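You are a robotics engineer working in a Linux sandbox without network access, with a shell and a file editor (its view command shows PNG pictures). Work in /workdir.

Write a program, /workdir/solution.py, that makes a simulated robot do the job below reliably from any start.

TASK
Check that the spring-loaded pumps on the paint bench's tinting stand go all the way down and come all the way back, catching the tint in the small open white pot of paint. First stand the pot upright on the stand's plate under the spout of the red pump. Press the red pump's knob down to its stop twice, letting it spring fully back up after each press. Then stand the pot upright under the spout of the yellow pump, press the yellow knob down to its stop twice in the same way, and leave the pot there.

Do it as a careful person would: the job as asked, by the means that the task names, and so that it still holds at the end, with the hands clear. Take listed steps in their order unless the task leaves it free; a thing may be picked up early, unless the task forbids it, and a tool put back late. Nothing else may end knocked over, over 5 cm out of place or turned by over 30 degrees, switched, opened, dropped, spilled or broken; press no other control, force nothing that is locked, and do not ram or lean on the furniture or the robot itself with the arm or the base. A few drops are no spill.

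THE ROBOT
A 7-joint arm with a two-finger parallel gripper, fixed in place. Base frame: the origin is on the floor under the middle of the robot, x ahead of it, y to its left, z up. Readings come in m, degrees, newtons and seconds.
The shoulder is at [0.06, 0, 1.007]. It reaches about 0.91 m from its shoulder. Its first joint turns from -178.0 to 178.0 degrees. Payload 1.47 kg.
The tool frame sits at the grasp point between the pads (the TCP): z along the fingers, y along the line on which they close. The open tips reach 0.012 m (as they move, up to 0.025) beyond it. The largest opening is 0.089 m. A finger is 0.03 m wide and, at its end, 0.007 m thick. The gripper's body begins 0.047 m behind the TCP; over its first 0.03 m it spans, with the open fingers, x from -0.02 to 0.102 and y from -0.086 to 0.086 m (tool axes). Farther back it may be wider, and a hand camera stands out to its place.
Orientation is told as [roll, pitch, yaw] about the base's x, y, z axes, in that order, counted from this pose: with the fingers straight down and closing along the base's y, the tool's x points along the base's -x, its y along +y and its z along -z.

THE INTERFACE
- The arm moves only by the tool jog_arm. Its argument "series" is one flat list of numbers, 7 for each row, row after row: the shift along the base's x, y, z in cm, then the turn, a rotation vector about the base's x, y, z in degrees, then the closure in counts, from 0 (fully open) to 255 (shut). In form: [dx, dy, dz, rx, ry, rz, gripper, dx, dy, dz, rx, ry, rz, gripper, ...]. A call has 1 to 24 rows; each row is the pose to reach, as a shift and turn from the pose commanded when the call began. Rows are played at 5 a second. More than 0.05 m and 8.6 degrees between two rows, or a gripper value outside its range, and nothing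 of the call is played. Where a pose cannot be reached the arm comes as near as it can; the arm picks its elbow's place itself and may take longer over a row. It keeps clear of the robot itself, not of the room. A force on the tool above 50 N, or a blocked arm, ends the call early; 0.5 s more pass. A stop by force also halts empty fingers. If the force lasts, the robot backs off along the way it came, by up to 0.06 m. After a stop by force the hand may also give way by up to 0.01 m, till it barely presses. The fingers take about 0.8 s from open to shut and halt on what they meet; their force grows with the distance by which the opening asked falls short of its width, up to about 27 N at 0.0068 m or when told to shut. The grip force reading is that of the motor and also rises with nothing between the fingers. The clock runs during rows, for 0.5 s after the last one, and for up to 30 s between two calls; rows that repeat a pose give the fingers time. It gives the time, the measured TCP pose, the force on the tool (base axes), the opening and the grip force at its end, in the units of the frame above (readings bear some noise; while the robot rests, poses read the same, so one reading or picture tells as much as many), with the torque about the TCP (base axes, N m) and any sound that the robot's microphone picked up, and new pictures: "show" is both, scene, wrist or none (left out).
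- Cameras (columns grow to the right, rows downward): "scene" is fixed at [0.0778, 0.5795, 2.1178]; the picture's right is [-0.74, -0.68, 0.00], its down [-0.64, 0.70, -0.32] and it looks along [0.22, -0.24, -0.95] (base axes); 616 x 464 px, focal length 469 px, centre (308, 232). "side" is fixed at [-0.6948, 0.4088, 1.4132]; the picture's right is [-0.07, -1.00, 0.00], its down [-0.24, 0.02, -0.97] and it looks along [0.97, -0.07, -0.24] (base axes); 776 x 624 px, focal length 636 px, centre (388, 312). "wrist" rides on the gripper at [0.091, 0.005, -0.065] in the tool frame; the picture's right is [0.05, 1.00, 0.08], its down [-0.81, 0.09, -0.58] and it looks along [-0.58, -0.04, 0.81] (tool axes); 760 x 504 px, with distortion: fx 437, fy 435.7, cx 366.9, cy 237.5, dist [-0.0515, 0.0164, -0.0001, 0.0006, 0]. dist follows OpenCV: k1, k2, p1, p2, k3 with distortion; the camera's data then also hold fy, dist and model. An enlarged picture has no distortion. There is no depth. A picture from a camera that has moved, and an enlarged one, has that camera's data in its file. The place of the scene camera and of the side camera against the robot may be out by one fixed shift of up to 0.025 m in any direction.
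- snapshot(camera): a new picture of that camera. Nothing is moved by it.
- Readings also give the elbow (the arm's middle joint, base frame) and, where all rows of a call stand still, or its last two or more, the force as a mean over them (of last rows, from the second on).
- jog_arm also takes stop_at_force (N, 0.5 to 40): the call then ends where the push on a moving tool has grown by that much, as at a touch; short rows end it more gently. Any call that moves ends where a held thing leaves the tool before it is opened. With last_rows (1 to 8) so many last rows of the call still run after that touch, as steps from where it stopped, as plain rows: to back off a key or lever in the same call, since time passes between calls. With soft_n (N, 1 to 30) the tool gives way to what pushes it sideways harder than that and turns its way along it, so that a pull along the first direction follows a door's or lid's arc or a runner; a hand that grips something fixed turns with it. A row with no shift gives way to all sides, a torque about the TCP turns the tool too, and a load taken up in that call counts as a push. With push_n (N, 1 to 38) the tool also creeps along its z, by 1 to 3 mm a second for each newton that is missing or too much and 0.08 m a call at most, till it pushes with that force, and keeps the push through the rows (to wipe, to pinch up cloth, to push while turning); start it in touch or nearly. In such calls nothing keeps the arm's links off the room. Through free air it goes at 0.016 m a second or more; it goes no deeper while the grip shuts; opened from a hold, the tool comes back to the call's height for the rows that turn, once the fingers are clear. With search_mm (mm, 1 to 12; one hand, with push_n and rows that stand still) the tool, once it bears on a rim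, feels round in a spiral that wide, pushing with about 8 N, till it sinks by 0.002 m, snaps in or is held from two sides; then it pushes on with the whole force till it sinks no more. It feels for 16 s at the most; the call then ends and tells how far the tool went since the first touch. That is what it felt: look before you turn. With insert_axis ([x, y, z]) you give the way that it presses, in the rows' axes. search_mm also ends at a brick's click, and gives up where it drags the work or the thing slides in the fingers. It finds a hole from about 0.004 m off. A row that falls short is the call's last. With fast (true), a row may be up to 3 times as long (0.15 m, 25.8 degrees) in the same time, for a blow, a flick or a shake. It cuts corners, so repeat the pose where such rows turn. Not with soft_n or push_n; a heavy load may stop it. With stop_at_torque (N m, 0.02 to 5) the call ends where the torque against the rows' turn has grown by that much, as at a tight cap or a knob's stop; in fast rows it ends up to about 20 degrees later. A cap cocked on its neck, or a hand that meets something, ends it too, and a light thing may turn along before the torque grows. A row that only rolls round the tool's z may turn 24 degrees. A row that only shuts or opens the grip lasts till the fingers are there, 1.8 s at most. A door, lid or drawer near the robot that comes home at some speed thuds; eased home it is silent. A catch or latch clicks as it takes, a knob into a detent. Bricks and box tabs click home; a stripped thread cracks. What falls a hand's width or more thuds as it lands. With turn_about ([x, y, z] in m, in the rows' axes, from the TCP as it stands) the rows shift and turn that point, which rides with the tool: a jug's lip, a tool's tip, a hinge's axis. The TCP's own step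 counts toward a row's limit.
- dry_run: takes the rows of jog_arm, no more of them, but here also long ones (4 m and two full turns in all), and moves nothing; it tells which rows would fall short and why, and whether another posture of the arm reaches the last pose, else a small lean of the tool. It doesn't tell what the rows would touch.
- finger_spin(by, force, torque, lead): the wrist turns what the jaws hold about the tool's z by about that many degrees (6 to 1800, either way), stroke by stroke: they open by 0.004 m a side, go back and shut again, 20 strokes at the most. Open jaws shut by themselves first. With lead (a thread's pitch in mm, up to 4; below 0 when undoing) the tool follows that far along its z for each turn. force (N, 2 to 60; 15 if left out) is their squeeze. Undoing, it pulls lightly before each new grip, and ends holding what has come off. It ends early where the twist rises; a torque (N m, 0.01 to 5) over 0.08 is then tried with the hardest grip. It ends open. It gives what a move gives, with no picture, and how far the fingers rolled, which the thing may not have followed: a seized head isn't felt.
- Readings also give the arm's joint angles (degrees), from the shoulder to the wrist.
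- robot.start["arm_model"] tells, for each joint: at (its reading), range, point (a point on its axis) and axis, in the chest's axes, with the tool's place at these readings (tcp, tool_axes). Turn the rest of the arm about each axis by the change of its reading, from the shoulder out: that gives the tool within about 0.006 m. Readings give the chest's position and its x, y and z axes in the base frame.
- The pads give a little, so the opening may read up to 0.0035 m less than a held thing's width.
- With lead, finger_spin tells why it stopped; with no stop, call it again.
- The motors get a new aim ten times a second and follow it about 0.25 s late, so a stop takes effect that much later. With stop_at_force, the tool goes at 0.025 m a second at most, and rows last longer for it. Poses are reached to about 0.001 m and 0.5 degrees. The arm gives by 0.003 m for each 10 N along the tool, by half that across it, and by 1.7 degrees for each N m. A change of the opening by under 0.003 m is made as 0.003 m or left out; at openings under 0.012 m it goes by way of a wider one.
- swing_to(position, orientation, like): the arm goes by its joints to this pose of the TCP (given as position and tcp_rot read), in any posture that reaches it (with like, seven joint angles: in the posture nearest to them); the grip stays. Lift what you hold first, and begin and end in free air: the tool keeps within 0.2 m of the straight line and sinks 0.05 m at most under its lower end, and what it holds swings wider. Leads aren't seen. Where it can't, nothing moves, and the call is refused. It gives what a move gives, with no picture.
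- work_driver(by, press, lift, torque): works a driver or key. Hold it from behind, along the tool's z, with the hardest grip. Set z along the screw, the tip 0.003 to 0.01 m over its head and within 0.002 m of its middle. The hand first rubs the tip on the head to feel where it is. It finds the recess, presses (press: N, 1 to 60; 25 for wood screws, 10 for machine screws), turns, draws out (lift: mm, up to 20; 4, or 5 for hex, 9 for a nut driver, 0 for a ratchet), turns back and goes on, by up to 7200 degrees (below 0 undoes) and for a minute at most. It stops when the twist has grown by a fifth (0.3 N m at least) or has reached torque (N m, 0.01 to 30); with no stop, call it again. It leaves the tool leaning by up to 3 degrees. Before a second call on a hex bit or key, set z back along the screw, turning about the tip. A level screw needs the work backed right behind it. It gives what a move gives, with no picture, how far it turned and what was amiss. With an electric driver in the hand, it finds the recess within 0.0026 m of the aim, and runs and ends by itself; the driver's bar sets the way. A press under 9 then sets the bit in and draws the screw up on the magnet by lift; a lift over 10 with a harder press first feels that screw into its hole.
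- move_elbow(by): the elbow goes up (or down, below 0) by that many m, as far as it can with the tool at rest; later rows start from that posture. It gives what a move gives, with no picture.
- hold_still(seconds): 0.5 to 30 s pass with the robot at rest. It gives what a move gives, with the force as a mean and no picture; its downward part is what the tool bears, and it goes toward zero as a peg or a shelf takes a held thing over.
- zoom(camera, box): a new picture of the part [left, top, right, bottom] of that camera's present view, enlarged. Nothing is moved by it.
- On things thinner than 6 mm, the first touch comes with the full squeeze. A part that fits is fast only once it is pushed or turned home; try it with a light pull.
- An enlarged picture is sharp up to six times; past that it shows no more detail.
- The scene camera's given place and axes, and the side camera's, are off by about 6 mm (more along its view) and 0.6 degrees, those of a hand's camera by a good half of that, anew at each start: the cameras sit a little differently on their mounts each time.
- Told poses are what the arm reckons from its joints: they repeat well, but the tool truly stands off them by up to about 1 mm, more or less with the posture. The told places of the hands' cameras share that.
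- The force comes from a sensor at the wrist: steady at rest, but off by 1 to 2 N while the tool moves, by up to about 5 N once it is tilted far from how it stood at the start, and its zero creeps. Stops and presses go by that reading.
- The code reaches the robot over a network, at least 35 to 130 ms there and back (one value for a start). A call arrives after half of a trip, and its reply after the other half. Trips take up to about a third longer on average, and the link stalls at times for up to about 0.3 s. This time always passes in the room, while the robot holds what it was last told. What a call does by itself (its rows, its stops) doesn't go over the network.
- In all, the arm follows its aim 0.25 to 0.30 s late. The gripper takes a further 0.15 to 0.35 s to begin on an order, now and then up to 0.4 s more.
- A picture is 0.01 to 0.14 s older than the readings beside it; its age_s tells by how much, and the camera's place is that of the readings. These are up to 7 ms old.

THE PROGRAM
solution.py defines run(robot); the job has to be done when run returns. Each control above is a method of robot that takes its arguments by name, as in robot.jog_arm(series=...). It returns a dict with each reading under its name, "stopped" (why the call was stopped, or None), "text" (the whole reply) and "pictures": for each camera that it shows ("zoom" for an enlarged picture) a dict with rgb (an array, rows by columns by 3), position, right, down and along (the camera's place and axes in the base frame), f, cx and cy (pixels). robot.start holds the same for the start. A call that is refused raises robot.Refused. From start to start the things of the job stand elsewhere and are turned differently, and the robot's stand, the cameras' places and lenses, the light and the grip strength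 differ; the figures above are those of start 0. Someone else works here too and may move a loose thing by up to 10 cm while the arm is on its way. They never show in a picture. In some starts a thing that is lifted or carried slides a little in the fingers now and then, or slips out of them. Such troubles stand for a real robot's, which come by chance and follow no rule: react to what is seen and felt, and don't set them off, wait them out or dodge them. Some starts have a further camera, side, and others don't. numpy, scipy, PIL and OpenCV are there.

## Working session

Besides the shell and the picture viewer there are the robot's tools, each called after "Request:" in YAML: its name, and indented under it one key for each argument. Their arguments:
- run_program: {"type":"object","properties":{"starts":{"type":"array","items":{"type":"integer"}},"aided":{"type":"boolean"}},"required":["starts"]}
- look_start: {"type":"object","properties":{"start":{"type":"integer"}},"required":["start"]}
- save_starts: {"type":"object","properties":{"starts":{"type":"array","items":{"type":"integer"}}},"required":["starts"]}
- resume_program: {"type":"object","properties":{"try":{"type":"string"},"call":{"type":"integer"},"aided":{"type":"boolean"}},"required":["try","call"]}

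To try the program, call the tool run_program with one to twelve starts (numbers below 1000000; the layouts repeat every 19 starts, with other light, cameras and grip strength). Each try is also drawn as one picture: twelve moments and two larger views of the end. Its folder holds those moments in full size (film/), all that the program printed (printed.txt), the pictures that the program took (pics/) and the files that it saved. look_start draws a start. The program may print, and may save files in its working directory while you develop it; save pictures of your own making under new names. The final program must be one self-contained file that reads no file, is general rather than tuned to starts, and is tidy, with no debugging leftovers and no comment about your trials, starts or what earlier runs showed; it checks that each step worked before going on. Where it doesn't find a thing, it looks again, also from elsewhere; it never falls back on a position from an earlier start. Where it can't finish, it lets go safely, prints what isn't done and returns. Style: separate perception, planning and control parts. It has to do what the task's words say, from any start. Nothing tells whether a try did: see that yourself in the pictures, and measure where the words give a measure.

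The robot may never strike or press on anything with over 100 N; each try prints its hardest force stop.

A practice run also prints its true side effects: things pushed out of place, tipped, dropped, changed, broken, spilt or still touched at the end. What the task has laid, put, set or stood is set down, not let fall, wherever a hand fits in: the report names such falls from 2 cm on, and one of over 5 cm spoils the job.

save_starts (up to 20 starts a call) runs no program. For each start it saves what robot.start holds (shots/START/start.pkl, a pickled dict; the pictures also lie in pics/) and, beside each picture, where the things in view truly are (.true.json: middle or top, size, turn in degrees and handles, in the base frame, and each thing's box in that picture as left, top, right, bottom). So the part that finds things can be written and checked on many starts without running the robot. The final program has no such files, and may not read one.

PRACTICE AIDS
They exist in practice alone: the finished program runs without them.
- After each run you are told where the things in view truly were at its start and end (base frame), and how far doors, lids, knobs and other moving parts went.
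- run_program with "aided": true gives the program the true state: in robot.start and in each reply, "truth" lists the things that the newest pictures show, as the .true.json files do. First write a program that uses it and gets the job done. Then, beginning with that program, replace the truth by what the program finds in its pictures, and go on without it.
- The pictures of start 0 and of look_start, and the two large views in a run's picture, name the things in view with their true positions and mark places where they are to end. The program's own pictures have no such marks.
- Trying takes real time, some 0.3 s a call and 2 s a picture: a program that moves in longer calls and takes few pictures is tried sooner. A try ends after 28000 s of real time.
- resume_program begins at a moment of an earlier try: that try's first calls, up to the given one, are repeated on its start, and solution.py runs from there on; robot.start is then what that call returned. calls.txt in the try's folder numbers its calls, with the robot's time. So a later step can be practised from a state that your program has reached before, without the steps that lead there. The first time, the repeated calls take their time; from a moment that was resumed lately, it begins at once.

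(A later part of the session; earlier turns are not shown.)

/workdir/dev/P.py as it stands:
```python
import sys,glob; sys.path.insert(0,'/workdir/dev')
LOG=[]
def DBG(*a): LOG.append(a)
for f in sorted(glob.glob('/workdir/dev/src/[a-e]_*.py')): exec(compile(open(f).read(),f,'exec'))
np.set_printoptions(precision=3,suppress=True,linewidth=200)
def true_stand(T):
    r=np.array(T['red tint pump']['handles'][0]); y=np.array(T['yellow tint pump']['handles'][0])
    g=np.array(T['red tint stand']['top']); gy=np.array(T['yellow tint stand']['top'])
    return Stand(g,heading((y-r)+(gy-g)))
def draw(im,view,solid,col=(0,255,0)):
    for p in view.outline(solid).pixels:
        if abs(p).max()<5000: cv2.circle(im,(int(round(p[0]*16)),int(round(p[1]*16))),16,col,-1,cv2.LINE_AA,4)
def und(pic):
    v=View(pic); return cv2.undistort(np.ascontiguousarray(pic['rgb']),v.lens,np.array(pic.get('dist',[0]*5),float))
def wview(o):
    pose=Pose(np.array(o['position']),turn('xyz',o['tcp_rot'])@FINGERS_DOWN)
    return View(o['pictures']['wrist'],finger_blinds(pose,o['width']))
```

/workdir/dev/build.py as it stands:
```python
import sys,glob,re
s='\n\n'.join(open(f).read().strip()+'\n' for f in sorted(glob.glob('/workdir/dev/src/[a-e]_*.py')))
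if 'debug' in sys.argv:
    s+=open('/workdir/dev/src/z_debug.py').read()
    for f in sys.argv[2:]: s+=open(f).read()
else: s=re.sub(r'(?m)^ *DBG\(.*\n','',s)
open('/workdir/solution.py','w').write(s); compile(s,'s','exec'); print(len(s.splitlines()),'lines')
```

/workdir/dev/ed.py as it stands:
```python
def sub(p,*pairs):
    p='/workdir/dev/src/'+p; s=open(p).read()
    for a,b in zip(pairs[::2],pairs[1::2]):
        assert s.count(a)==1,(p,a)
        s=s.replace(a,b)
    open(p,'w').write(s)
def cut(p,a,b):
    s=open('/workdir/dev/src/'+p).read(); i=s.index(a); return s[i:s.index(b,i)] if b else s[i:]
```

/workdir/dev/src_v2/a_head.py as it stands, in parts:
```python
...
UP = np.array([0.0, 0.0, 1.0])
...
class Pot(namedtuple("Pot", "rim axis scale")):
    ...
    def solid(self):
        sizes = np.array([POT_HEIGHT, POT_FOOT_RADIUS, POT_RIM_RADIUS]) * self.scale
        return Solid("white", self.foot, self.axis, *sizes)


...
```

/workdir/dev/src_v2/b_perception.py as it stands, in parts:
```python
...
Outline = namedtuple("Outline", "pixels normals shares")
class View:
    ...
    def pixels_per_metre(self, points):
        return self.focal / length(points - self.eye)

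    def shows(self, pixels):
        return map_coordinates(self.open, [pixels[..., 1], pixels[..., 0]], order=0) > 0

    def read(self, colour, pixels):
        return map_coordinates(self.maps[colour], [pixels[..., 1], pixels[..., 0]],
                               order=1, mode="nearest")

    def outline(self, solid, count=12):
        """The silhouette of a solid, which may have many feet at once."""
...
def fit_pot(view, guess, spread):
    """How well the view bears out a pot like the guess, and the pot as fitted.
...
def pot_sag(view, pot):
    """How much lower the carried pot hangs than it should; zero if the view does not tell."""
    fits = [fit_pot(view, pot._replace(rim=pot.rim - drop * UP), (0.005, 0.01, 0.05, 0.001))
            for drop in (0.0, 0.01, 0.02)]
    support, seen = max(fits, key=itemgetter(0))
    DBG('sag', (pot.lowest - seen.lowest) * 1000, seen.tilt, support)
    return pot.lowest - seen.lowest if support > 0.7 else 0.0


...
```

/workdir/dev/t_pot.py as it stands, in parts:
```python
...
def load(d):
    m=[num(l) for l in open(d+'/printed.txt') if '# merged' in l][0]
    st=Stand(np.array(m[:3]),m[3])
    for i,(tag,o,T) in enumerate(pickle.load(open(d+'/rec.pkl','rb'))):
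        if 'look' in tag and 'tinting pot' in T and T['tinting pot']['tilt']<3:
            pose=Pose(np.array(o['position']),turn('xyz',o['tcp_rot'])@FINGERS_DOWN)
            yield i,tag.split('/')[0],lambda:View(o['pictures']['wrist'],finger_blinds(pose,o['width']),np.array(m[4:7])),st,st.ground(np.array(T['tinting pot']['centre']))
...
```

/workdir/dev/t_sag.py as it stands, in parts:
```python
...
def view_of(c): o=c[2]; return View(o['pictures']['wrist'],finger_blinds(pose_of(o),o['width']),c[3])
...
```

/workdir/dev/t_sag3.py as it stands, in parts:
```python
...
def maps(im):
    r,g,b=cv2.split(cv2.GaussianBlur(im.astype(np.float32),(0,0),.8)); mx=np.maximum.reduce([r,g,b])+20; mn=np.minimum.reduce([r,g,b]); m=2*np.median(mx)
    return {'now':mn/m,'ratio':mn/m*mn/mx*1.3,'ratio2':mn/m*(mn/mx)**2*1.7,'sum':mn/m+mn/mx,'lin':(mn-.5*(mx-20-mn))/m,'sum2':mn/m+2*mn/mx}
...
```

```bash
cd /workdir/dev && cat > t_sag4.py <<'E'
from t_sag import *
import P
C=pickle.load(open('sag.pkl','rb')); R0=np.load('R.npy')
hard=[i for i in range(len(C)) if R0[i,:,1].min()<.8 or C[i][5]>.004]
K=[0]
def find_edges(view, solid, reach):
    pixels, normals, shares = view.outline(solid)
    span = max(3, int(reach * view.pixels_per_metre(solid.foot)))
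    offsets = np.arange(-span, span + 0.1, 0.25)
    probes = pixels[:, None] + offsets[:, None] * normals[:, None]
    inner, outer = probes - normals[:, None], probes + normals[:, None]
    drops = view.read(solid.colour, inner) - view.read(solid.colour, outer)
    if K[0]: drops=np.maximum(drops,0)+K[0]*np.maximum(view.read('pale', inner) - view.read('pale', outer),0)
    drops *= view.shows(inner) & view.shows(outer)
    best = (drops * (1 - 0.5 * (offsets / span) ** 2)).argmax(1)
    each = np.arange(len(best))
    clear = np.clip(drops[each, best] / 0.015 - 0.5, 0, 1) * view.shows(pixels)
    return Outline(probes[each, best], normals, shares * clear)
P.find_edges=find_edges
def one(i):
    c=C[i]; v=view_of(c); out=[]; pot=c[4]
    r,g,b=cv2.split(cv2.GaussianBlur(und(c[2]['pictures']['wrist']).astype(np.float32),(0,0),.8)); mx=np.maximum.reduce([r,g,b])+20; mn=np.minimum.reduce([r,g,b])
    v.maps['pale']=(mn+20)/mx; w=v.maps['white']
    for K[0],k in ((0,0),(0,1),(0,2),(1,0),(2,0)):
        v.maps['white']=w+k*v.maps['pale']
        fits=[fit_pot(v,pot,(.002,.001,.02,.001))]+[fit_pot(v,pot._replace(rim=pot.rim-d*UP),(.005,.01,.05,.001)) for d in (0,.01,.02)]
        out.append([((pot.lowest-p.lowest)*1000,s,c[5]*1000) for s,p in fits])
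    return out
if __name__=='__main__':
    R=np.array(Pool(2).map(one,hard)); np.save('R4.npy',R); print(len(hard)); n=np.arange(len(hard))
    for j in range(R.shape[1]):
      for bonus in (-9,0,.1,.2):
        r=R[:,j]; b=(r[:,:,1]+[bonus,0,0,0]).argmax(1); r=r[n,b]; s=r[:,0]*(r[:,1]>.7); e=s-r[:,2]
        print(j,bonus,'false',((s>7)&(r[:,2]<5)).sum(),'err hi',np.sort(e)[-5:].round(1),'lo',np.sort(e)[:5].round(1),'sd %.2f'%e.std(),'sup',np.percentile(r[:,1],[0,5,20,50]).round(2))
E
time python t_sag4.py
```

```text
96
0 -9 false 5 err hi [ 7.3  7.7  8.8 10.2 12.1] lo [-7.6 -7.2 -6.3 -1.6 -1.6] sd 2.62 sup [0.52 0.58 0.64 0.74]
0 0 false 3 err hi [ 1.   1.9  7.3  7.7 10.2] lo [-7.6 -7.2 -6.3 -1.6 -1.6] sd 2.04 sup [0.52 0.59 0.64 0.75]
0 0.1 false 0 err hi [0.7 0.9 0.9 1.  1.5] lo [-7.9 -7.5 -4.7 -4.3 -4. ] sd 1.37 sup [0.46 0.55 0.62 0.71]
0 0.2 false 0 err hi [0.6 0.9 0.9 1.  1.5] lo [-7.9 -7.9 -7.8 -7.8 -7.5] sd 2.10 sup [0.46 0.52 0.62 0.71]
1 -9 false 1 err hi [1.5 1.7 2.6 3.  7.7] lo [-11.9  -8.9  -6.3  -2.3  -1.9] sd 1.96 sup [0.58 0.6  0.65 0.78]
1 0 false 0 err hi [0.8 1.1 1.5 1.7 2.6] lo [-11.9  -8.9  -6.3  -1.8  -1.4] sd 1.71 sup [0.58 0.61 0.65 0.78]
1 0.1 false 0 err hi [0.6 0.6 0.8 0.8 1.1] lo [-11.9  -8.4  -7.8  -4.7  -4.2] sd 1.81 sup [0.51 0.57 0.63 0.77]
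1 0.2 false 0 err hi [0.6 0.6 0.8 0.8 1.1] lo [-11.9 -10.8  -8.4  -8.   -7.9] sd 2.58 sup [0.49 0.54 0.63 0.74]
2 -9 false 6 err hi [17.8 21.1 22.9 24.6 24.9] lo [-11.9  -4.1  -3.9  -3.1  -2.8] sd 5.39 sup [0.6  0.61 0.67 0.75]
2 0 false 5 err hi [17.8 21.1 22.9 24.6 24.9] lo [-11.9  -4.1  -3.9  -2.8  -1.8] sd 5.31 sup [0.6  0.61 0.68 0.78]
2 0.1 false 0 err hi [0.9 1.  1.2 1.3 2.6] lo [-11.9  -8.4  -8.   -7.6  -5.3] sd 2.00 sup [0.54 0.58 0.65 0.74]
2 0.2 false 0 err hi [0.8 0.8 1.  1.2 1.3] lo [-11.9  -8.4  -8.2  -8.1  -8. ] sd 2.50 sup [0.47 0.56 0.63 0.74]
3 -9 false 1 err hi [0.9 1.  1.2 2.4 7.8] lo [-8.8 -6.2 -2.3 -1.8 -1.6] sd 1.50 sup [0.59 0.61 0.67 0.78]
3 0 false 0 err hi [0.8 0.9 1.  1.  2.4] lo [-8.8 -6.2 -1.6 -1.4 -1.4] sd 1.21 sup [0.59 0.62 0.68 0.78]
3 0.1 false 0 err hi [0.8 0.9 1.  1.  2.4] lo [-8.4 -4.7 -4.2 -4.  -1.6] sd 1.22 sup [0.54 0.6  0.68 0.78]
3 0.2 false 0 err hi [0.6 0.8 0.9 1.  1. ] lo [-11.9  -8.4  -8.   -7.9  -7.8] sd 2.39 sup [0.51 0.58 0.65 0.73]
4 -9 false 6 err hi [17.6 22.3 22.8 24.4 24.6] lo [-1.9 -1.6 -1.6 -1.5 -1.4] sd 5.18 sup [0.6  0.62 0.67 0.78]
4 0 false 5 err hi [17.6 22.3 22.8 24.4 24.6] lo [-1.6 -1.5 -1.4 -1.1 -1. ] sd 5.08 sup [0.6  0.63 0.68 0.78]
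4 0.1 false 0 err hi [0.9 1.  1.  1.  1.3] lo [-11.9  -8.4  -4.2  -4.   -1.6] sd 1.62 sup [0.54 0.62 0.68 0.78]
4 0.2 false 0 err hi [0.7 1.  1.  1.  1.3] lo [-11.9  -8.4  -8.1  -7.9  -7.9] sd 2.51 sup [0.49 0.59 0.67 0.74]
real	0m25.602s
user	0m48.679s
sys	0m1.048s
```

```bash
cd /workdir/dev && python - <<'E'
from ed import *
sub('b_perception.py',
'''    """How much lower the carried pot hangs than it should; zero if the view does not tell."""
''','''    """How much lower the carried pot hangs than it should: zero, unless it clearly has slid."""
    as_gripped, _ = fit_pot(view, pot, (0.002, 0.001, 0.02, 0.001))
''',
"seen.lowest if support > 0.7 else 0.0","seen.lowest if support > max(0.7, as_gripped + 0.1) else 0.0")
E
cat > t_sag5.py <<'E'
from t_sag import *
C=pickle.load(open('sag.pkl','rb'))
def one(i): return pot_sag(view_of(C[i]),C[i][4])
if __name__=='__main__':
    for i,s in enumerate(Pool(2).map(one,range(len(C)))):
        if s>.004 or C[i][5]>.004: print(i,C[i][0],'true %.1f seen %.1f'%(C[i][5]*1000,s*1000))
E
python t_sag5.py; grep -h "# pot .* 1$" ../runs/02[03]_*/printed.txt | awk '{print $(NF-1)}' | sort -n | head -8 | xargs; grep -h "# pot .* 0$" ../runs/02[03]_*/printed.txt | awk '{print $(NF-1)}' | sort -n | head -8 | xargs
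```

```text
17 017_start148713 true 6.2 seen 0.0
18 017_start148713 true 5.8 seen 0.0
19 017_start148713 true 10.8 seen 9.1
43 017_start319507 true 4.4 seen 0.0
181 017_start813133 true 28.0 seen 28.9
227 017_start984154 true 11.9 seen 11.9
290 020_start32 true 7.6 seen 6.8
291 020_start32 true 7.5 seen 6.9
292 020_start32 true 7.6 seen 7.3
343 020_start35 true 7.9 seen 0.0
344 020_start35 true 7.5 seen 0.0
345 020_start35 true 7.6 seen 7.1
346 020_start35 true 7.4 seen 7.1
347 020_start35 true 7.6 seen 7.2
348 020_start35 true 7.9 seen 7.1
349 020_start35 true 7.7 seen 7.1
350 020_start35 true 6.6 seen 7.5
0.834 0.842 0.87 0.877 0.884 0.9 0.902 0.908
0.87 0.878 0.882 0.89 0.895 0.898 0.898 0.899
```

```bash
cd /workdir && python dev/build.py && diff dev/final_v1.py solution.py; awk 'length>100' solution.py; python - <<'E'
import random,glob
used={int(d.split('start')[-1]) for d in glob.glob('/workdir/runs/*start*') if d.split('start')[-1].isdigit()}
random.seed(991)
ns=[random.randrange(1000,50000)*19+L for L in list(range(19))+[15,7,6,0,13]]
assert not used&set(ns) and not any(500040<=n<500060 for n in ns)
print(ns[:12]); print(ns[12:])
E
```

```text
941 lines
373c373,374
<     """How much lower the carried pot hangs than it should; zero if the view does not tell."""
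---
>     """How much lower the carried pot hangs than it should: zero, unless it clearly has slid."""
>     as_gripped, _ = fit_pot(view, pot, (0.002, 0.001, 0.02, 0.001))
377c378
<     return pot.lowest - seen.lowest if support > 0.7 else 0.0
---
>     return pot.lowest - seen.lowest if support > max(0.7, as_gripped + 0.1) else 0.0
[202388, 592098, 835489, 248428, 379453, 343677, 248811, 884001, 211231, 586767, 738122, 203919]
[485842, 884121, 282715, 911293, 490900, 711586, 776624, 809662, 722140, 615093, 243770, 50800]
```

Request:
run_program:
  starts: [202388,592098,835489,248428,379453,343677,248811,884001,211231,586767,738122,203919]

```text
start 202388: the program ran to its end; ended at 438 s after 241 calls; force stops 0; side effects: none; picture: runs/024_start202388/film.png
truly, at the start (base frame, m): tinting pot middle [0.033, 0.553, 0.927], turned -90.0 degrees; red tint stand top [0.321, 0.376, 0.897], turned -44.0 degrees; red tint pump middle [0.399, 0.457, 1.187], slid to -0.0 (shut 0.0, open 0.013); yellow tint stand top [0.443, 0.258, 0.897], turned -44.0 degrees; yellow tint pump middle [0.521, 0.339, 1.187], slid to -0.0 (shut 0.0, open 0.013); black tint pump middle [0.643, 0.221, 1.187], slid to -0.0 (shut 0.0, open 0.013)
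truly, at the end (base frame, m): tinting pot middle [0.442, 0.257, 0.942], turned -154.0 degrees; red tint stand top [0.321, 0.376, 0.897], turned -44.0 degrees; red tint pump middle [0.399, 0.457, 1.187], slid to -0.0 (shut 0.0, open 0.013); yellow tint stand top [0.443, 0.258, 0.897], turned -44.0 degrees; yellow tint pump middle [0.521, 0.339, 1.187], slid to -0.0 (shut 0.0, open 0.013); black tint pump middle [0.643, 0.221, 1.187], slid to -0.0 (shut 0.0, open 0.013)
truly, parts that move: red tint pump slides from 0 (shut) to 13 (open) mm: -0 at the start, -0 to 13 on the way, -0 at the end; yellow tint pump slides from 0 (shut) to 13 (open) mm: -0 at the start, -0 to 13 on the way, -0 at the end; black tint pump slides from 0 (shut) to 13 (open) mm: -0 at the start, -0 to -0 on the way, -0 at the end
Done: both pumps went down to their stops and came back twice.

start 592098: the program ran to its end; ended at 413 s after 242 calls; force stops 0; side effects: none; picture: runs/024_start592098/film.png
truly, at the start (base frame, m): tinting pot middle [0.5, 0.063, 0.919], turned -136.0 degrees; red tint stand top [0.489, -0.254, 0.889], turned -128.0 degrees; red tint pump middle [0.577, -0.323, 1.179], slid to -0.0 (shut 0.0, open 0.013); yellow tint stand top [0.383, -0.387, 0.889], turned -128.0 degrees; yellow tint pump middle [0.472, -0.457, 1.179], slid to -0.0 (shut 0.0, open 0.013)
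truly, at the end (base frame, m): tinting pot middle [0.381, -0.387, 0.934], turned 169.0 degrees; red tint stand top [0.489, -0.254, 0.889], turned -128.0 degrees; red tint pump middle [0.577, -0.323, 1.179], slid to -0.0 (shut 0.0, open 0.013); yellow tint stand top [0.383, -0.387, 0.889], turned -128.0 degrees; yellow tint pump middle [0.472, -0.457, 1.179], slid to -0.0 (shut 0.0, open 0.013); black tint pump middle [0.366, -0.59, 1.179], slid to -0.0 (shut 0.0, open 0.013)
truly, parts that move: red tint pump slides from 0 (shut) to 13 (open) mm: -0 at the start, -0 to 13 on the way, -0 at the end; yellow tint pump slides from 0 (shut) to 13 (open) mm: -0 at the start, -0 to 13 on the way, -0 at the end; black tint pump slides from 0 (shut) to 13 (open) mm: -0 at the start, -0 to -0 on the way, -0 at the end
Done: both pumps went down to their stops and came back twice.

start 835489: the program ran to its end; ended at 397 s after 238 calls; force stops 0; side effects: none; picture: runs/024_start835489/film.png
truly, at the start (base frame, m): tinting pot middle [0.13, 0.518, 0.917], turned -151.0 degrees; red tint stand top [0.305, 0.422, 0.887], turned -42.0 degrees; red tint pump middle [0.381, 0.506, 1.177], slid to -0.0 (shut 0.0, open 0.013); yellow tint stand top [0.432, 0.308, 0.887], turned -42.0 degrees; yellow tint pump middle [0.507, 0.392, 1.177], slid to -0.0 (shut 0.0, open 0.013); black tint pump middle [0.633, 0.278, 1.177], slid to -0.0 (shut 0.0, open 0.013)
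truly, at the end (base frame, m): tinting pot middle [0.432, 0.306, 0.932], turned 168.0 degrees; red tint stand top [0.305, 0.422, 0.887], turned -42.0 degrees; red tint pump middle [0.381, 0.506, 1.177], slid to -0.0 (shut 0.0, open 0.013); yellow tint stand top [0.432, 0.308, 0.887], turned -42.0 degrees; yellow tint pump middle [0.507, 0.392, 1.177], slid to -0.0 (shut 0.0, open 0.013); black tint pump middle [0.633, 0.278, 1.177], slid to -0.0 (shut 0.0, open 0.013)
truly, parts that move: red tint pump slides from 0 (shut) to 13 (open) mm: -0 at the start, -0 to 13 on the way, -0 at the end; yellow tint pump slides from 0 (shut) to 13 (open) mm: -0 at the start, -0 to 13 on the way, -0 at the end; black tint pump slides from 0 (shut) to 13 (open) mm: -0 at the start, -0 to -0 on the way, -0 at the end
Done: both pumps went down to their stops and came back twice.

start 248428: the program ran to its end; ended at 428 s after 278 calls; force stops 0; side effects: none; picture: runs/024_start248428/film.png
truly, at the start (base frame, m): tinting pot middle [0.61, -0.326, 0.923], turned 131.0 degrees; red tint stand top [0.377, -0.396, 0.893], turned -140.0 degrees; red tint pump middle [0.449, -0.483, 1.183], slid to -0.0 (shut 0.0, open 0.013); yellow tint stand top [0.247, -0.505, 0.893], turned -140.0 degrees; yellow tint pump middle [0.319, -0.592, 1.183], slid to -0.0 (shut 0.0, open 0.013)
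truly, at the end (base frame, m): tinting pot middle [0.245, -0.505, 0.938], turned 82.0 degrees; red tint stand top [0.377, -0.396, 0.893], turned -140.0 degrees; red tint pump middle [0.449, -0.483, 1.183], slid to -0.0 (shut 0.0, open 0.013); yellow tint stand top [0.247, -0.505, 0.893], turned -140.0 degrees; yellow tint pump middle [0.319, -0.592, 1.183], slid to -0.0 (shut 0.0, open 0.013); black tint pump middle [0.188, -0.701, 1.183], slid to -0.0 (shut 0.0, open 0.013)
truly, parts that move: red tint pump slides from 0 (shut) to 13 (open) mm: -0 at the start, -0 to 13 on the way, -0 at the end; yellow tint pump slides from 0 (shut) to 13 (open) mm: -0 at the start, -0 to 13 on the way, -0 at the end; black tint pump slides from 0 (shut) to 13 (open) mm: -0 at the start, -0 to -0 on the way, -0 at the end
Done: both pumps went down to their stops and came back twice.

start 379453: the program ran to its end; ended at 373 s after 227 calls; force stops 0; side effects: none; picture: runs/024_start379453/film.png
truly, at the start (base frame, m): tinting pot middle [0.458, -0.078, 0.92], turned -28.0 degrees; red tint stand top [0.468, -0.245, 0.89], turned -130.0 degrees; red tint pump middle [0.555, -0.317, 1.18], slid to -0.0 (shut 0.0, open 0.013); yellow tint stand top [0.36, -0.376, 0.89], turned -130.0 degrees; yellow tint pump middle [0.446, -0.448, 1.18], slid to -0.0 (shut 0.0, open 0.013)
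truly, at the end (base frame, m): tinting pot middle [0.359, -0.376, 0.935], turned -74.0 degrees; red tint stand top [0.468, -0.245, 0.89], turned -130.0 degrees; red tint pump middle [0.555, -0.317, 1.18], slid to -0.0 (shut 0.0, open 0.013); yellow tint stand top [0.36, -0.376, 0.89], turned -130.0 degrees; yellow tint pump middle [0.446, -0.448, 1.18], slid to -0.0 (shut 0.0, open 0.013); black tint pump middle [0.338, -0.579, 1.18], slid to -0.0 (shut 0.0, open 0.013)
truly, parts that move: red tint pump slides from 0 (shut) to 13 (open) mm: -0 at the start, -0 to 13 on the way, -0 at the end; yellow tint pump slides from 0 (shut) to 13 (open) mm: -0 at the start, -0 to 13 on the way, -0 at the end; black tint pump slides from 0 (shut) to 13 (open) mm: -0 at the start, -0 to -0 on the way, -0 at the end
Done: both pumps went down to their stops and came back twice.

start 343677: the program ran to its end; ended at 407 s after 248 calls; force stops 0; side effects: none; picture: runs/024_start343677/film.png
truly, at the start (base frame, m): tinting pot middle [0.588, -0.065, 0.923], turned 156.0 degrees; red tint stand top [0.367, -0.364, 0.892], turned -142.0 degrees; red tint pump middle [0.437, -0.452, 1.183], slid to -0.0 (shut 0.0, open 0.013); yellow tint stand top [0.234, -0.469, 0.892], turned -142.0 degrees; yellow tint pump middle [0.304, -0.557, 1.183], slid to -0.0 (shut 0.0, open 0.013)
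truly, at the end (base frame, m): tinting pot middle [0.233, -0.471, 0.938], turned 92.0 degrees; red tint stand top [0.367, -0.364, 0.892], turned -142.0 degrees; red tint pump middle [0.437, -0.452, 1.183], slid to -0.0 (shut 0.0, open 0.013); yellow tint stand top [0.234, -0.469, 0.892], turned -142.0 degrees; yellow tint pump middle [0.304, -0.557, 1.183], slid to -0.0 (shut 0.0, open 0.013); black tint pump middle [0.17, -0.663, 1.183], slid to -0.0 (shut 0.0, open 0.013)
truly, parts that move: red tint pump slides from 0 (shut) to 13 (open) mm: -0 at the start, -0 to 13 on the way, -0 at the end; yellow tint pump slides from 0 (shut) to 13 (open) mm: -0 at the start, -0 to 13 on the way, -0 at the end; black tint pump slides from 0 (shut) to 13 (open) mm: -0 at the start, -0 to -0 on the way, -0 at the end
Done: both pumps went down to their stops and came back twice.

start 248811: the program ran to its end; ended at 407 s after 245 calls; force stops 0; side effects: none; picture: runs/024_start248811/film.png
truly, at the start (base frame, m): tinting pot middle [0.391, 0.36, 0.927], turned -128.0 degrees; red tint stand top [0.523, 0.028, 0.896], turned -92.0 degrees; red tint pump middle [0.635, 0.024, 1.187], slid to -0.0 (shut 0.0, open 0.013); yellow tint stand top [0.516, -0.142, 0.896], turned -92.0 degrees; yellow tint pump middle [0.629, -0.146, 1.187], slid to -0.0 (shut 0.0, open 0.013); black tint pump middle [0.623, -0.316, 1.187], slid to -0.0 (shut 0.0, open 0.013)
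truly, at the end (base frame, m): tinting pot middle [0.516, -0.143, 0.942], turned 161.0 degrees; red tint stand top [0.523, 0.028, 0.896], turned -92.0 degrees; red tint pump middle [0.635, 0.024, 1.187], slid to -0.0 (shut 0.0, open 0.013); yellow tint stand top [0.516, -0.142, 0.896], turned -92.0 degrees; yellow tint pump middle [0.629, -0.146, 1.187], slid to -0.0 (shut 0.0, open 0.013); black tint pump middle [0.623, -0.316, 1.187], slid to -0.0 (shut 0.0, open 0.013)
truly, parts that move: red tint pump slides from 0 (shut) to 13 (open) mm: -0 at the start, -0 to 13 on the way, -0 at the end; yellow tint pump slides from 0 (shut) to 13 (open) mm: -0 at the start, -0 to 13 on the way, -0 at the end; black tint pump slides from 0 (shut) to 13 (open) mm: -0 at the start, -0 to -0 on the way, -0 at the end
Done: both pumps went down to their stops and came back twice.

start 884001: the program ran to its end; ended at 457 s after 262 calls; force stops 0; side effects: none; picture: runs/024_start884001/film.png
truly, at the start (base frame, m): tinting pot middle [0.406, 0.492, 0.935], turned 104.0 degrees; red tint stand top [0.526, 0.06, 0.905], turned -96.0 degrees; red tint pump middle [0.637, 0.048, 1.195], slid to -0.0 (shut 0.0, open 0.013); yellow tint stand top [0.508, -0.109, 0.905], turned -96.0 degrees; yellow tint pump middle [0.62, -0.121, 1.195], slid to -0.0 (shut 0.0, open 0.013); black tint pump middle [0.602, -0.29, 1.195], slid to -0.0 (shut 0.0, open 0.013)
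truly, at the end (base frame, m): tinting pot middle [0.512, -0.114, 0.95], turned 5.0 degrees; red tint stand top [0.526, 0.06, 0.905], turned -96.0 degrees; red tint pump middle [0.637, 0.048, 1.195], slid to -0.0 (shut 0.0, open 0.013); yellow tint stand top [0.508, -0.109, 0.905], turned -96.0 degrees; yellow tint pump middle [0.62, -0.121, 1.195], slid to -0.0 (shut 0.0, open 0.013); black tint pump middle [0.602, -0.29, 1.195], slid to -0.0 (shut 0.0, open 0.013)
truly, parts that move: red tint pump slides from 0 (shut) to 13 (open) mm: -0 at the start, -0 to 13 on the way, -0 at the end; yellow tint pump slides from 0 (shut) to 13 (open) mm: -0 at the start, -0 to 13 on the way, -0 at the end; black tint pump slides from 0 (shut) to 13 (open) mm: -0 at the start, -0 to -0 on the way, -0 at the end; counting scale article dial turns from 0 (shut) to 120 (open) degrees: 0 at the start, 0 to 0 on the way, 0 at the end
The pot does not hang as it was gripped: setting it down to grip it anew.
Done: both pumps went down to their stops and came back twice.

start 211231: the program ran to its end; ended at 374 s after 226 calls; force stops 0; side effects: none; picture: runs/024_start211231/film.png
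truly, at the start (base frame, m): tinting pot middle [0.571, -0.149, 0.92], turned 62.0 degrees; red tint stand top [0.412, -0.335, 0.89], turned -135.0 degrees; red tint pump middle [0.491, -0.415, 1.18], slid to -0.0 (shut 0.0, open 0.013); yellow tint stand top [0.291, -0.455, 0.89], turned -135.0 degrees; yellow tint pump middle [0.371, -0.535, 1.18], slid to -0.0 (shut 0.0, open 0.013)
truly, at the end (base frame, m): tinting pot middle [0.291, -0.457, 0.935], turned 5.0 degrees; red tint stand top [0.412, -0.335, 0.89], turned -135.0 degrees; red tint pump middle [0.491, -0.415, 1.18], slid to -0.0 (shut 0.0, open 0.013); yellow tint stand top [0.291, -0.455, 0.89], turned -135.0 degrees; yellow tint pump middle [0.371, -0.535, 1.18], slid to -0.0 (shut 0.0, open 0.013); black tint pump middle [0.25, -0.655, 1.18], slid to -0.0 (shut 0.0, open 0.013)
truly, parts that move: red tint pump slides from 0 (shut) to 13 (open) mm: -0 at the start, -0 to 13 on the way, -0 at the end; yellow tint pump slides from 0 (shut) to 13 (open) mm: -0 at the start, -0 to 13 on the way, -0 at the end; black tint pump slides from 0 (shut) to 13 (open) mm: -0 at the start, -0 to -0 on the way, -0 at the end
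Done: both pumps went down to their stops and came back twice.

start 586767: the program ran to its end; ended at 393 s after 262 calls; force stops 0; side effects: none; picture: runs/024_start586767/film.png
truly, at the start (base frame, m): tinting pot middle [0.453, -0.121, 0.93], turned 134.0 degrees; red tint stand top [0.474, -0.337, 0.9], turned -136.0 degrees; red tint pump middle [0.552, -0.418, 1.19], slid to -0.0 (shut 0.0, open 0.013); yellow tint stand top [0.351, -0.454, 0.9], turned -136.0 degrees; yellow tint pump middle [0.429, -0.536, 1.19], slid to -0.0 (shut 0.0, open 0.013)
truly, at the end (base frame, m): tinting pot middle [0.349, -0.454, 0.945], turned 95.0 degrees; red tint stand top [0.474, -0.337, 0.9], turned -136.0 degrees; red tint pump middle [0.552, -0.418, 1.19], slid to -0.0 (shut 0.0, open 0.013); yellow tint stand top [0.351, -0.454, 0.9], turned -136.0 degrees; yellow tint pump middle [0.429, -0.536, 1.19], slid to -0.0 (shut 0.0, open 0.013); black tint pump middle [0.305, -0.653, 1.19], slid to -0.0 (shut 0.0, open 0.013)
truly, parts that move: red tint pump slides from 0 (shut) to 13 (open) mm: -0 at the start, -0 to 13 on the way, -0 at the end; yellow tint pump slides from 0 (shut) to 13 (open) mm: -0 at the start, -0 to 13 on the way, -0 at the end; black tint pump slides from 0 (shut) to 13 (open) mm: -0 at the start, -0 to -0 on the way, -0 at the end
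Done: both pumps went down to their stops and came back twice.

start 738122: the program ran to its end; ended at 394 s after 267 calls; force stops 0; side effects: none; picture: runs/024_start738122/film.png
truly, at the start (base frame, m): tinting pot middle [0.361, -0.258, 0.92], turned -104.0 degrees; red tint stand top [0.414, -0.399, 0.89], turned -139.0 degrees; red tint pump middle [0.488, -0.483, 1.18], slid to -0.0 (shut 0.0, open 0.013); yellow tint stand top [0.286, -0.511, 0.89], turned -139.0 degrees; yellow tint pump middle [0.36, -0.595, 1.18], slid to -0.0 (shut 0.0, open 0.013)
truly, at the end (base frame, m): tinting pot middle [0.284, -0.508, 0.935], turned -127.0 degrees; red tint stand top [0.414, -0.399, 0.89], turned -139.0 degrees; red tint pump middle [0.488, -0.483, 1.18], slid to -0.0 (shut 0.0, open 0.013); yellow tint stand top [0.286, -0.511, 0.89], turned -139.0 degrees; yellow tint pump middle [0.36, -0.595, 1.18], slid to -0.0 (shut 0.0, open 0.013); black tint pump middle [0.232, -0.707, 1.18], slid to -0.0 (shut 0.0, open 0.013)
truly, parts that move: red tint pump slides from 0 (shut) to 13 (open) mm: -0 at the start, -0 to 13 on the way, -0 at the end; yellow tint pump slides from 0 (shut) to 13 (open) mm: -0 at the start, -0 to 13 on the way, -0 at the end; black tint pump slides from 0 (shut) to 13 (open) mm: -0 at the start, -0 to -0 on the way, -0 at the end
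Done: both pumps went down to their stops and came back twice.

start 203919: the program ran to its end; ended at 370 s after 225 calls; force stops 0; side effects: none; picture: runs/024_start203919/film.png
truly, at the start (base frame, m): tinting pot middle [0.497, -0.208, 0.917], turned 179.0 degrees; red tint stand top [0.358, -0.352, 0.887], turned -139.0 degrees; red tint pump middle [0.432, -0.436, 1.177], slid to -0.0 (shut 0.0, open 0.013); yellow tint stand top [0.23, -0.464, 0.887], turned -139.0 degrees; yellow tint pump middle [0.304, -0.548, 1.177], slid to -0.0 (shut 0.0, open 0.013)
truly, at the end (base frame, m): tinting pot middle [0.228, -0.463, 0.932], turned 131.0 degrees; red tint stand top [0.358, -0.352, 0.887], turned -139.0 degrees; red tint pump middle [0.432, -0.436, 1.177], slid to -0.0 (shut 0.0, open 0.013); yellow tint stand top [0.23, -0.464, 0.887], turned -139.0 degrees; yellow tint pump middle [0.304, -0.548, 1.177], slid to -0.0 (shut 0.0, open 0.013); black tint pump middle [0.176, -0.66, 1.177], slid to -0.0 (shut 0.0, open 0.013)
truly, parts that move: red tint pump slides from 0 (shut) to 13 (open) mm: -0 at the start, -0 to 13 on the way, -0 at the end; yellow tint pump slides from 0 (shut) to 13 (open) mm: -0 at the start, -0 to 13 on the way, -0 at the end; black tint pump slides from 0 (shut) to 13 (open) mm: -0 at the start, -0 to -0 on the way, -0 at the end
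Done: both pumps went down to their stops and came back twice.
```

Request:
run_program:
  starts: [485842,884121,282715,911293,490900,711586,776624,809662,722140,615093,243770,50800]

```text
start 485842: the program ran to its end; ended at 369 s after 212 calls; force stops 0; side effects: none; picture: runs/025_start485842/film.png
truly, at the start (base frame, m): tinting pot middle [0.172, 0.323, 0.918], turned 177.0 degrees; red tint stand top [0.328, 0.374, 0.888], turned -48.0 degrees; red tint pump middle [0.412, 0.449, 1.178], slid to -0.0 (shut 0.0, open 0.013); yellow tint stand top [0.441, 0.247, 0.888], turned -48.0 degrees; yellow tint pump middle [0.525, 0.322, 1.178], slid to -0.0 (shut 0.0, open 0.013); black tint pump middle [0.638, 0.195, 1.178], slid to -0.0 (shut 0.0, open 0.013)
truly, at the end (base frame, m): tinting pot middle [0.442, 0.247, 0.933], turned 136.0 degrees; red tint stand top [0.328, 0.374, 0.888], turned -48.0 degrees; red tint pump middle [0.412, 0.449, 1.178], slid to -0.0 (shut 0.0, open 0.013); yellow tint stand top [0.441, 0.247, 0.888], turned -48.0 degrees; yellow tint pump middle [0.525, 0.322, 1.178], slid to -0.0 (shut 0.0, open 0.013); black tint pump middle [0.638, 0.195, 1.178], slid to -0.0 (shut 0.0, open 0.013)
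truly, parts that move: red tint pump slides from 0 (shut) to 13 (open) mm: -0 at the start, -0 to 13 on the way, -0 at the end; yellow tint pump slides from 0 (shut) to 13 (open) mm: -0 at the start, -0 to 13 on the way, -0 at the end; black tint pump slides from 0 (shut) to 13 (open) mm: -0 at the start, -0 to -0 on the way, -0 at the end
Done: both pumps went down to their stops and came back twice.

start 884121: the program ran to its end; ended at 420 s after 278 calls; force stops 0; side effects: none; picture: runs/025_start884121/film.png
truly, at the start (base frame, m): tinting pot middle [0.655, -0.099, 0.924], turned 17.0 degrees; red tint stand top [0.444, -0.352, 0.894], turned -134.0 degrees; red tint pump middle [0.525, -0.43, 1.184], slid to -0.0 (shut 0.0, open 0.013); yellow tint stand top [0.326, -0.474, 0.894], turned -134.0 degrees; yellow tint pump middle [0.407, -0.553, 1.184], slid to -0.0 (shut 0.0, open 0.013)
truly, at the end (base frame, m): tinting pot middle [0.325, -0.472, 0.939], turned -44.0 degrees; red tint stand top [0.444, -0.352, 0.894], turned -134.0 degrees; red tint pump middle [0.525, -0.43, 1.184], slid to -0.0 (shut 0.0, open 0.013); yellow tint stand top [0.326, -0.474, 0.894], turned -134.0 degrees; yellow tint pump middle [0.407, -0.553, 1.184], slid to -0.0 (shut 0.0, open 0.013); black tint pump middle [0.289, -0.675, 1.184], slid to -0.0 (shut 0.0, open 0.013)
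truly, parts that move: red tint pump slides from 0 (shut) to 13 (open) mm: -0 at the start, -0 to 13 on the way, -0 at the end; yellow tint pump slides from 0 (shut) to 13 (open) mm: -0 at the start, -0 to 13 on the way, -0 at the end; black tint pump slides from 0 (shut) to 13 (open) mm: -0 at the start, -0 to -0 on the way, -0 at the end
Done: both pumps went down to their stops and came back twice.

start 282715: the program ran to its end; ended at 362 s after 241 calls; force stops 0; side effects: none; picture: runs/025_start282715/film.png
truly, at the start (base frame, m): tinting pot middle [0.373, -0.193, 0.931], turned 158.0 degrees; red tint stand top [0.451, -0.317, 0.901], turned -136.0 degrees; red tint pump middle [0.529, -0.398, 1.191], slid to -0.0 (shut 0.0, open 0.013); yellow tint stand top [0.329, -0.435, 0.901], turned -136.0 degrees; yellow tint pump middle [0.407, -0.516, 1.191], slid to -0.0 (shut 0.0, open 0.013)
truly, at the end (base frame, m): tinting pot middle [0.327, -0.435, 0.946], turned 130.0 degrees; red tint stand top [0.451, -0.317, 0.901], turned -136.0 degrees; red tint pump middle [0.529, -0.398, 1.191], slid to -0.0 (shut 0.0, open 0.013); yellow tint stand top [0.329, -0.435, 0.901], turned -136.0 degrees; yellow tint pump middle [0.407, -0.516, 1.191], slid to -0.0 (shut 0.0, open 0.013); black tint pump middle [0.285, -0.634, 1.191], slid to -0.0 (shut 0.0, open 0.013)
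truly, parts that move: red tint pump slides from 0 (shut) to 13 (open) mm: -0 at the start, -0 to 13 on the way, -0 at the end; yellow tint pump slides from 0 (shut) to 13 (open) mm: -0 at the start, -0 to 13 on the way, -0 at the end; black tint pump slides from 0 (shut) to 13 (open) mm: -0 at the start, -0 to -0 on the way, -0 at the end
Done: both pumps went down to their stops and came back twice.

start 911293: the program ran to its end; ended at 405 s after 244 calls; force stops 0; side effects: none; picture: runs/025_start911293/film.png
truly, at the start (base frame, m): tinting pot middle [0.417, 0.302, 0.929], turned 171.0 degrees; red tint stand top [0.522, -0.032, 0.899], turned -96.0 degrees; red tint pump middle [0.634, -0.044, 1.189], slid to -0.0 (shut 0.0, open 0.013); yellow tint stand top [0.504, -0.201, 0.899], turned -96.0 degrees; yellow tint pump middle [0.616, -0.213, 1.189], slid to -0.0 (shut 0.0, open 0.013); black tint pump middle [0.597, -0.382, 1.189], slid to -0.0 (shut 0.0, open 0.013)
truly, at the end (base frame, m): tinting pot middle [0.502, -0.201, 0.944], turned 105.0 degrees; red tint stand top [0.522, -0.032, 0.899], turned -96.0 degrees; red tint pump middle [0.634, -0.044, 1.189], slid to -0.0 (shut 0.0, open 0.013); yellow tint stand top [0.504, -0.201, 0.899], turned -96.0 degrees; yellow tint pump middle [0.616, -0.213, 1.189], slid to -0.0 (shut 0.0, open 0.013); black tint pump middle [0.597, -0.382, 1.189], slid to -0.0 (shut 0.0, open 0.013)
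truly, parts that move: red tint pump slides from 0 (shut) to 13 (open) mm: -0 at the start, -0 to 13 on the way, -0 at the end; yellow tint pump slides from 0 (shut) to 13 (open) mm: -0 at the start, -0 to 13 on the way, -0 at the end; black tint pump slides from 0 (shut) to 13 (open) mm: -0 at the start, -0 to -0 on the way, -0 at the end
Done: both pumps went down to their stops and came back twice.

start 490900: the program ran to its end; ended at 424 s after 264 calls; force stops 0; side effects: none; picture: runs/025_start490900/film.png
truly, at the start (base frame, m): tinting pot middle [0.614, -0.025, 0.92], turned -179.0 degrees; red tint stand top [0.498, -0.29, 0.89], turned -131.0 degrees; red tint pump middle [0.583, -0.364, 1.18], slid to -0.0 (shut 0.0, open 0.013); yellow tint stand top [0.386, -0.417, 0.89], turned -131.0 degrees; yellow tint pump middle [0.47, -0.492, 1.18], slid to -0.0 (shut 0.0, open 0.013)
truly, at the end (base frame, m): tinting pot middle [0.384, -0.415, 0.935], turned 143.0 degrees; red tint stand top [0.498, -0.29, 0.89], turned -131.0 degrees; red tint pump middle [0.583, -0.364, 1.18], slid to -0.0 (shut 0.0, open 0.013); yellow tint stand top [0.386, -0.417, 0.89], turned -131.0 degrees; yellow tint pump middle [0.47, -0.492, 1.18], slid to -0.0 (shut 0.0, open 0.013); black tint pump middle [0.358, -0.619, 1.18], slid to -0.0 (shut 0.0, open 0.013)
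truly, parts that move: red tint pump slides from 0 (shut) to 13 (open) mm: -0 at the start, -0 to 13 on the way, -0 at the end; yellow tint pump slides from 0 (shut) to 13 (open) mm: -0 at the start, -0 to 13 on the way, -0 at the end; black tint pump slides from 0 (shut) to 13 (open) mm: -0 at the start, -0 to -0 on the way, -0 at the end
Done: both pumps went down to their stops and came back twice.

start 711586: the program ran to its end; ended at 398 s after 255 calls; force stops 0; side effects: none; picture: runs/025_start711586/film.png
truly, at the start (base frame, m): tinting pot middle [0.541, -0.039, 0.918], turned -64.0 degrees; red tint stand top [0.474, -0.299, 0.888], turned -132.0 degrees; red tint pump middle [0.558, -0.373, 1.178], slid to -0.0 (shut 0.0, open 0.013); yellow tint stand top [0.361, -0.426, 0.888], turned -132.0 degrees; yellow tint pump middle [0.445, -0.5, 1.178], slid to -0.0 (shut 0.0, open 0.013)
truly, at the end (base frame, m): tinting pot middle [0.36, -0.426, 0.933], turned -118.0 degrees; red tint stand top [0.474, -0.299, 0.888], turned -132.0 degrees; red tint pump middle [0.558, -0.373, 1.178], slid to -0.0 (shut 0.0, open 0.013); yellow tint stand top [0.361, -0.426, 0.888], turned -132.0 degrees; yellow tint pump middle [0.445, -0.5, 1.178], slid to -0.0 (shut 0.0, open 0.013); black tint pump middle [0.333, -0.628, 1.178], slid to -0.0 (shut 0.0, open 0.013)
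truly, parts that move: red tint pump slides from 0 (shut) to 13 (open) mm: -0 at the start, -0 to 13 on the way, -0 at the end; yellow tint pump slides from 0 (shut) to 13 (open) mm: -0 at the start, -0 to 13 on the way, -0 at the end; black tint pump slides from 0 (shut) to 13 (open) mm: -0 at the start, -0 to -0 on the way, -0 at the end
Done: both pumps went down to their stops and came back twice.

start 776624: the program ran to its end; ended at 458 s after 277 calls; force stops 0; side effects: none; picture: runs/025_start776624/film.png
truly, at the start (base frame, m): tinting pot middle [0.562, -0.062, 0.92], turned 144.0 degrees; red tint stand top [0.467, -0.305, 0.89], turned -130.0 degrees; red tint pump middle [0.553, -0.377, 1.18], slid to -0.0 (shut 0.0, open 0.013); yellow tint stand top [0.358, -0.435, 0.89], turned -130.0 degrees; yellow tint pump middle [0.444, -0.507, 1.18], slid to -0.0 (shut 0.0, open 0.013)
truly, at the end (base frame, m): tinting pot middle [0.356, -0.441, 0.935], turned 64.0 degrees; red tint stand top [0.467, -0.305, 0.89], turned -130.0 degrees; red tint pump middle [0.553, -0.377, 1.18], slid to -0.0 (shut 0.0, open 0.013); yellow tint stand top [0.358, -0.435, 0.89], turned -130.0 degrees; yellow tint pump middle [0.444, -0.507, 1.18], slid to -0.0 (shut 0.0, open 0.013); black tint pump middle [0.335, -0.638, 1.18], slid to -0.0 (shut 0.0, open 0.013)
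truly, parts that move: red tint pump slides from 0 (shut) to 13 (open) mm: -0 at the start, -0 to 13 on the way, -0 at the end; yellow tint pump slides from 0 (shut) to 13 (open) mm: -0 at the start, -0 to 13 on the way, -0 at the end; black tint pump slides from 0 (shut) to 13 (open) mm: -0 at the start, -0 to -0 on the way, -0 at the end
The pot does not hang as it was gripped: setting it down to grip it anew.
The pot does not hang as it was gripped: setting it down to grip it anew.
Done: both pumps went down to their stops and came back twice.

start 809662: the program ran to its end; ended at 438 s after 255 calls; force stops 0; side effects: none; picture: runs/025_start809662/film.png
truly, at the start (base frame, m): tinting pot middle [0.417, 0.302, 0.929], turned 171.0 degrees; red tint stand top [0.522, -0.032, 0.899], turned -96.0 degrees; red tint pump middle [0.634, -0.044, 1.189], slid to -0.0 (shut 0.0, open 0.013); yellow tint stand top [0.504, -0.201, 0.899], turned -96.0 degrees; yellow tint pump middle [0.616, -0.213, 1.189], slid to -0.0 (shut 0.0, open 0.013); black tint pump middle [0.597, -0.382, 1.189], slid to -0.0 (shut 0.0, open 0.013)
truly, at the end (base frame, m): tinting pot middle [0.502, -0.199, 0.944], turned 93.0 degrees; red tint stand top [0.522, -0.032, 0.899], turned -96.0 degrees; red tint pump middle [0.634, -0.044, 1.189], slid to -0.0 (shut 0.0, open 0.013); yellow tint stand top [0.504, -0.201, 0.899], turned -96.0 degrees; yellow tint pump middle [0.616, -0.213, 1.189], slid to -0.0 (shut 0.0, open 0.013); black tint pump middle [0.597, -0.382, 1.189], slid to -0.0 (shut 0.0, open 0.013)
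truly, parts that move: red tint pump slides from 0 (shut) to 13 (open) mm: -0 at the start, -0 to 13 on the way, -0 at the end; yellow tint pump slides from 0 (shut) to 13 (open) mm: -0 at the start, -0 to 13 on the way, -0 at the end; black tint pump slides from 0 (shut) to 13 (open) mm: -0 at the start, -0 to -0 on the way, -0 at the end
The pot does not hang as it was gripped: setting it down to grip it anew.
Done: both pumps went down to their stops and came back twice.

start 722140: the program ran to its end; ended at 438 s after 263 calls; force stops 0; side effects: none; picture: runs/025_start722140/film.png
truly, at the start (base frame, m): tinting pot middle [0.406, 0.492, 0.935], turned 104.0 degrees; red tint stand top [0.526, 0.06, 0.905], turned -96.0 degrees; red tint pump middle [0.637, 0.048, 1.195], slid to -0.0 (shut 0.0, open 0.013); yellow tint stand top [0.508, -0.109, 0.905], turned -96.0 degrees; yellow tint pump middle [0.62, -0.121, 1.195], slid to -0.0 (shut 0.0, open 0.013); black tint pump middle [0.602, -0.29, 1.195], slid to -0.0 (shut 0.0, open 0.013)
truly, at the end (base frame, m): tinting pot middle [0.507, -0.109, 0.95], turned 27.0 degrees; red tint stand top [0.526, 0.06, 0.905], turned -96.0 degrees; red tint pump middle [0.637, 0.048, 1.195], slid to -0.0 (shut 0.0, open 0.013); yellow tint stand top [0.508, -0.109, 0.905], turned -96.0 degrees; yellow tint pump middle [0.62, -0.121, 1.195], slid to -0.0 (shut 0.0, open 0.013); black tint pump middle [0.602, -0.29, 1.195], slid to -0.0 (shut 0.0, open 0.013)
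truly, parts that move: red tint pump slides from 0 (shut) to 13 (open) mm: -0 at the start, -0 to 13 on the way, -0 at the end; yellow tint pump slides from 0 (shut) to 13 (open) mm: -0 at the start, -0 to 13 on the way, -0 at the end; black tint pump slides from 0 (shut) to 13 (open) mm: -0 at the start, -0 to -0 on the way, -0 at the end; counting scale article dial turns from 0 (shut) to 120 (open) degrees: 0 at the start, 0 to 0 on the way, 0 at the end
Done: both pumps went down to their stops and came back twice.

start 615093: the program ran to its end; ended at 414 s after 233 calls; force stops 0; side effects: none; picture: runs/025_start615093/film.png
truly, at the start (base frame, m): tinting pot middle [0.391, 0.36, 0.927], turned -128.0 degrees; red tint stand top [0.523, 0.028, 0.896], turned -92.0 degrees; red tint pump middle [0.635, 0.024, 1.187], slid to -0.0 (shut 0.0, open 0.013); yellow tint stand top [0.516, -0.142, 0.896], turned -92.0 degrees; yellow tint pump middle [0.629, -0.146, 1.187], slid to -0.0 (shut 0.0, open 0.013); black tint pump middle [0.623, -0.316, 1.187], slid to -0.0 (shut 0.0, open 0.013)
truly, at the end (base frame, m): tinting pot middle [0.517, -0.143, 0.942], turned 158.0 degrees; red tint stand top [0.523, 0.028, 0.896], turned -92.0 degrees; red tint pump middle [0.635, 0.024, 1.187], slid to -0.0 (shut 0.0, open 0.013); yellow tint stand top [0.516, -0.142, 0.896], turned -92.0 degrees; yellow tint pump middle [0.629, -0.146, 1.187], slid to -0.0 (shut 0.0, open 0.013); black tint pump middle [0.623, -0.316, 1.187], slid to -0.0 (shut 0.0, open 0.013)
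truly, parts that move: red tint pump slides from 0 (shut) to 13 (open) mm: -0 at the start, -0 to 13 on the way, -0 at the end; yellow tint pump slides from 0 (shut) to 13 (open) mm: -0 at the start, -0 to 13 on the way, -0 at the end; black tint pump slides from 0 (shut) to 13 (open) mm: -0 at the start, -0 to -0 on the way, -0 at the end
Done: both pumps went down to their stops and came back twice.

start 243770: the program ran to its end; ended at 408 s after 232 calls; force stops 0; side effects: none; picture: runs/025_start243770/film.png
truly, at the start (base frame, m): tinting pot middle [0.033, 0.553, 0.927], turned -90.0 degrees; red tint stand top [0.321, 0.376, 0.897], turned -44.0 degrees; red tint pump middle [0.399, 0.457, 1.187], slid to -0.0 (shut 0.0, open 0.013); yellow tint stand top [0.443, 0.258, 0.897], turned -44.0 degrees; yellow tint pump middle [0.521, 0.339, 1.187], slid to -0.0 (shut 0.0, open 0.013); black tint pump middle [0.643, 0.221, 1.187], slid to -0.0 (shut 0.0, open 0.013)
truly, at the end (base frame, m): tinting pot middle [0.442, 0.256, 0.942], turned -151.0 degrees; red tint stand top [0.321, 0.376, 0.897], turned -44.0 degrees; red tint pump middle [0.399, 0.457, 1.187], slid to -0.0 (shut 0.0, open 0.013); yellow tint stand top [0.443, 0.258, 0.897], turned -44.0 degrees; yellow tint pump middle [0.521, 0.339, 1.187], slid to -0.0 (shut 0.0, open 0.013); black tint pump middle [0.643, 0.221, 1.187], slid to -0.0 (shut 0.0, open 0.013)
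truly, parts that move: red tint pump slides from 0 (shut) to 13 (open) mm: -0 at the start, -0 to 13 on the way, -0 at the end; yellow tint pump slides from 0 (shut) to 13 (open) mm: -0 at the start, -0 to 13 on the way, -0 at the end; black tint pump slides from 0 (shut) to 13 (open) mm: -0 at the start, -0 to -0 on the way, -0 at the end
Done: both pumps went down to their stops and came back twice.

start 50800: the program ran to its end; ended at 392 s after 261 calls; force stops 0; side effects: none; picture: runs/025_start50800/film.png
truly, at the start (base frame, m): tinting pot middle [0.655, -0.099, 0.924], turned 17.0 degrees; red tint stand top [0.444, -0.352, 0.894], turned -134.0 degrees; red tint pump middle [0.525, -0.43, 1.184], slid to -0.0 (shut 0.0, open 0.013); yellow tint stand top [0.326, -0.474, 0.894], turned -134.0 degrees; yellow tint pump middle [0.407, -0.553, 1.184], slid to -0.0 (shut 0.0, open 0.013)
truly, at the end (base frame, m): tinting pot middle [0.324, -0.479, 0.939], turned -41.0 degrees; red tint stand top [0.444, -0.352, 0.894], turned -134.0 degrees; red tint pump middle [0.525, -0.43, 1.184], slid to -0.0 (shut 0.0, open 0.013); yellow tint stand top [0.326, -0.474, 0.894], turned -134.0 degrees; yellow tint pump middle [0.407, -0.553, 1.184], slid to -0.0 (shut 0.0, open 0.013); black tint pump middle [0.289, -0.675, 1.184], slid to -0.0 (shut 0.0, open 0.013)
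truly, parts that move: red tint pump slides from 0 (shut) to 13 (open) mm: -0 at the start, -0 to 13 on the way, -0 at the end; yellow tint pump slides from 0 (shut) to 13 (open) mm: -0 at the start, -0 to 13 on the way, -0 at the end; black tint pump slides from 0 (shut) to 13 (open) mm: -0 at the start, -0 to -0 on the way, -0 at the end
Done: both pumps went down to their stops and came back twice.
```

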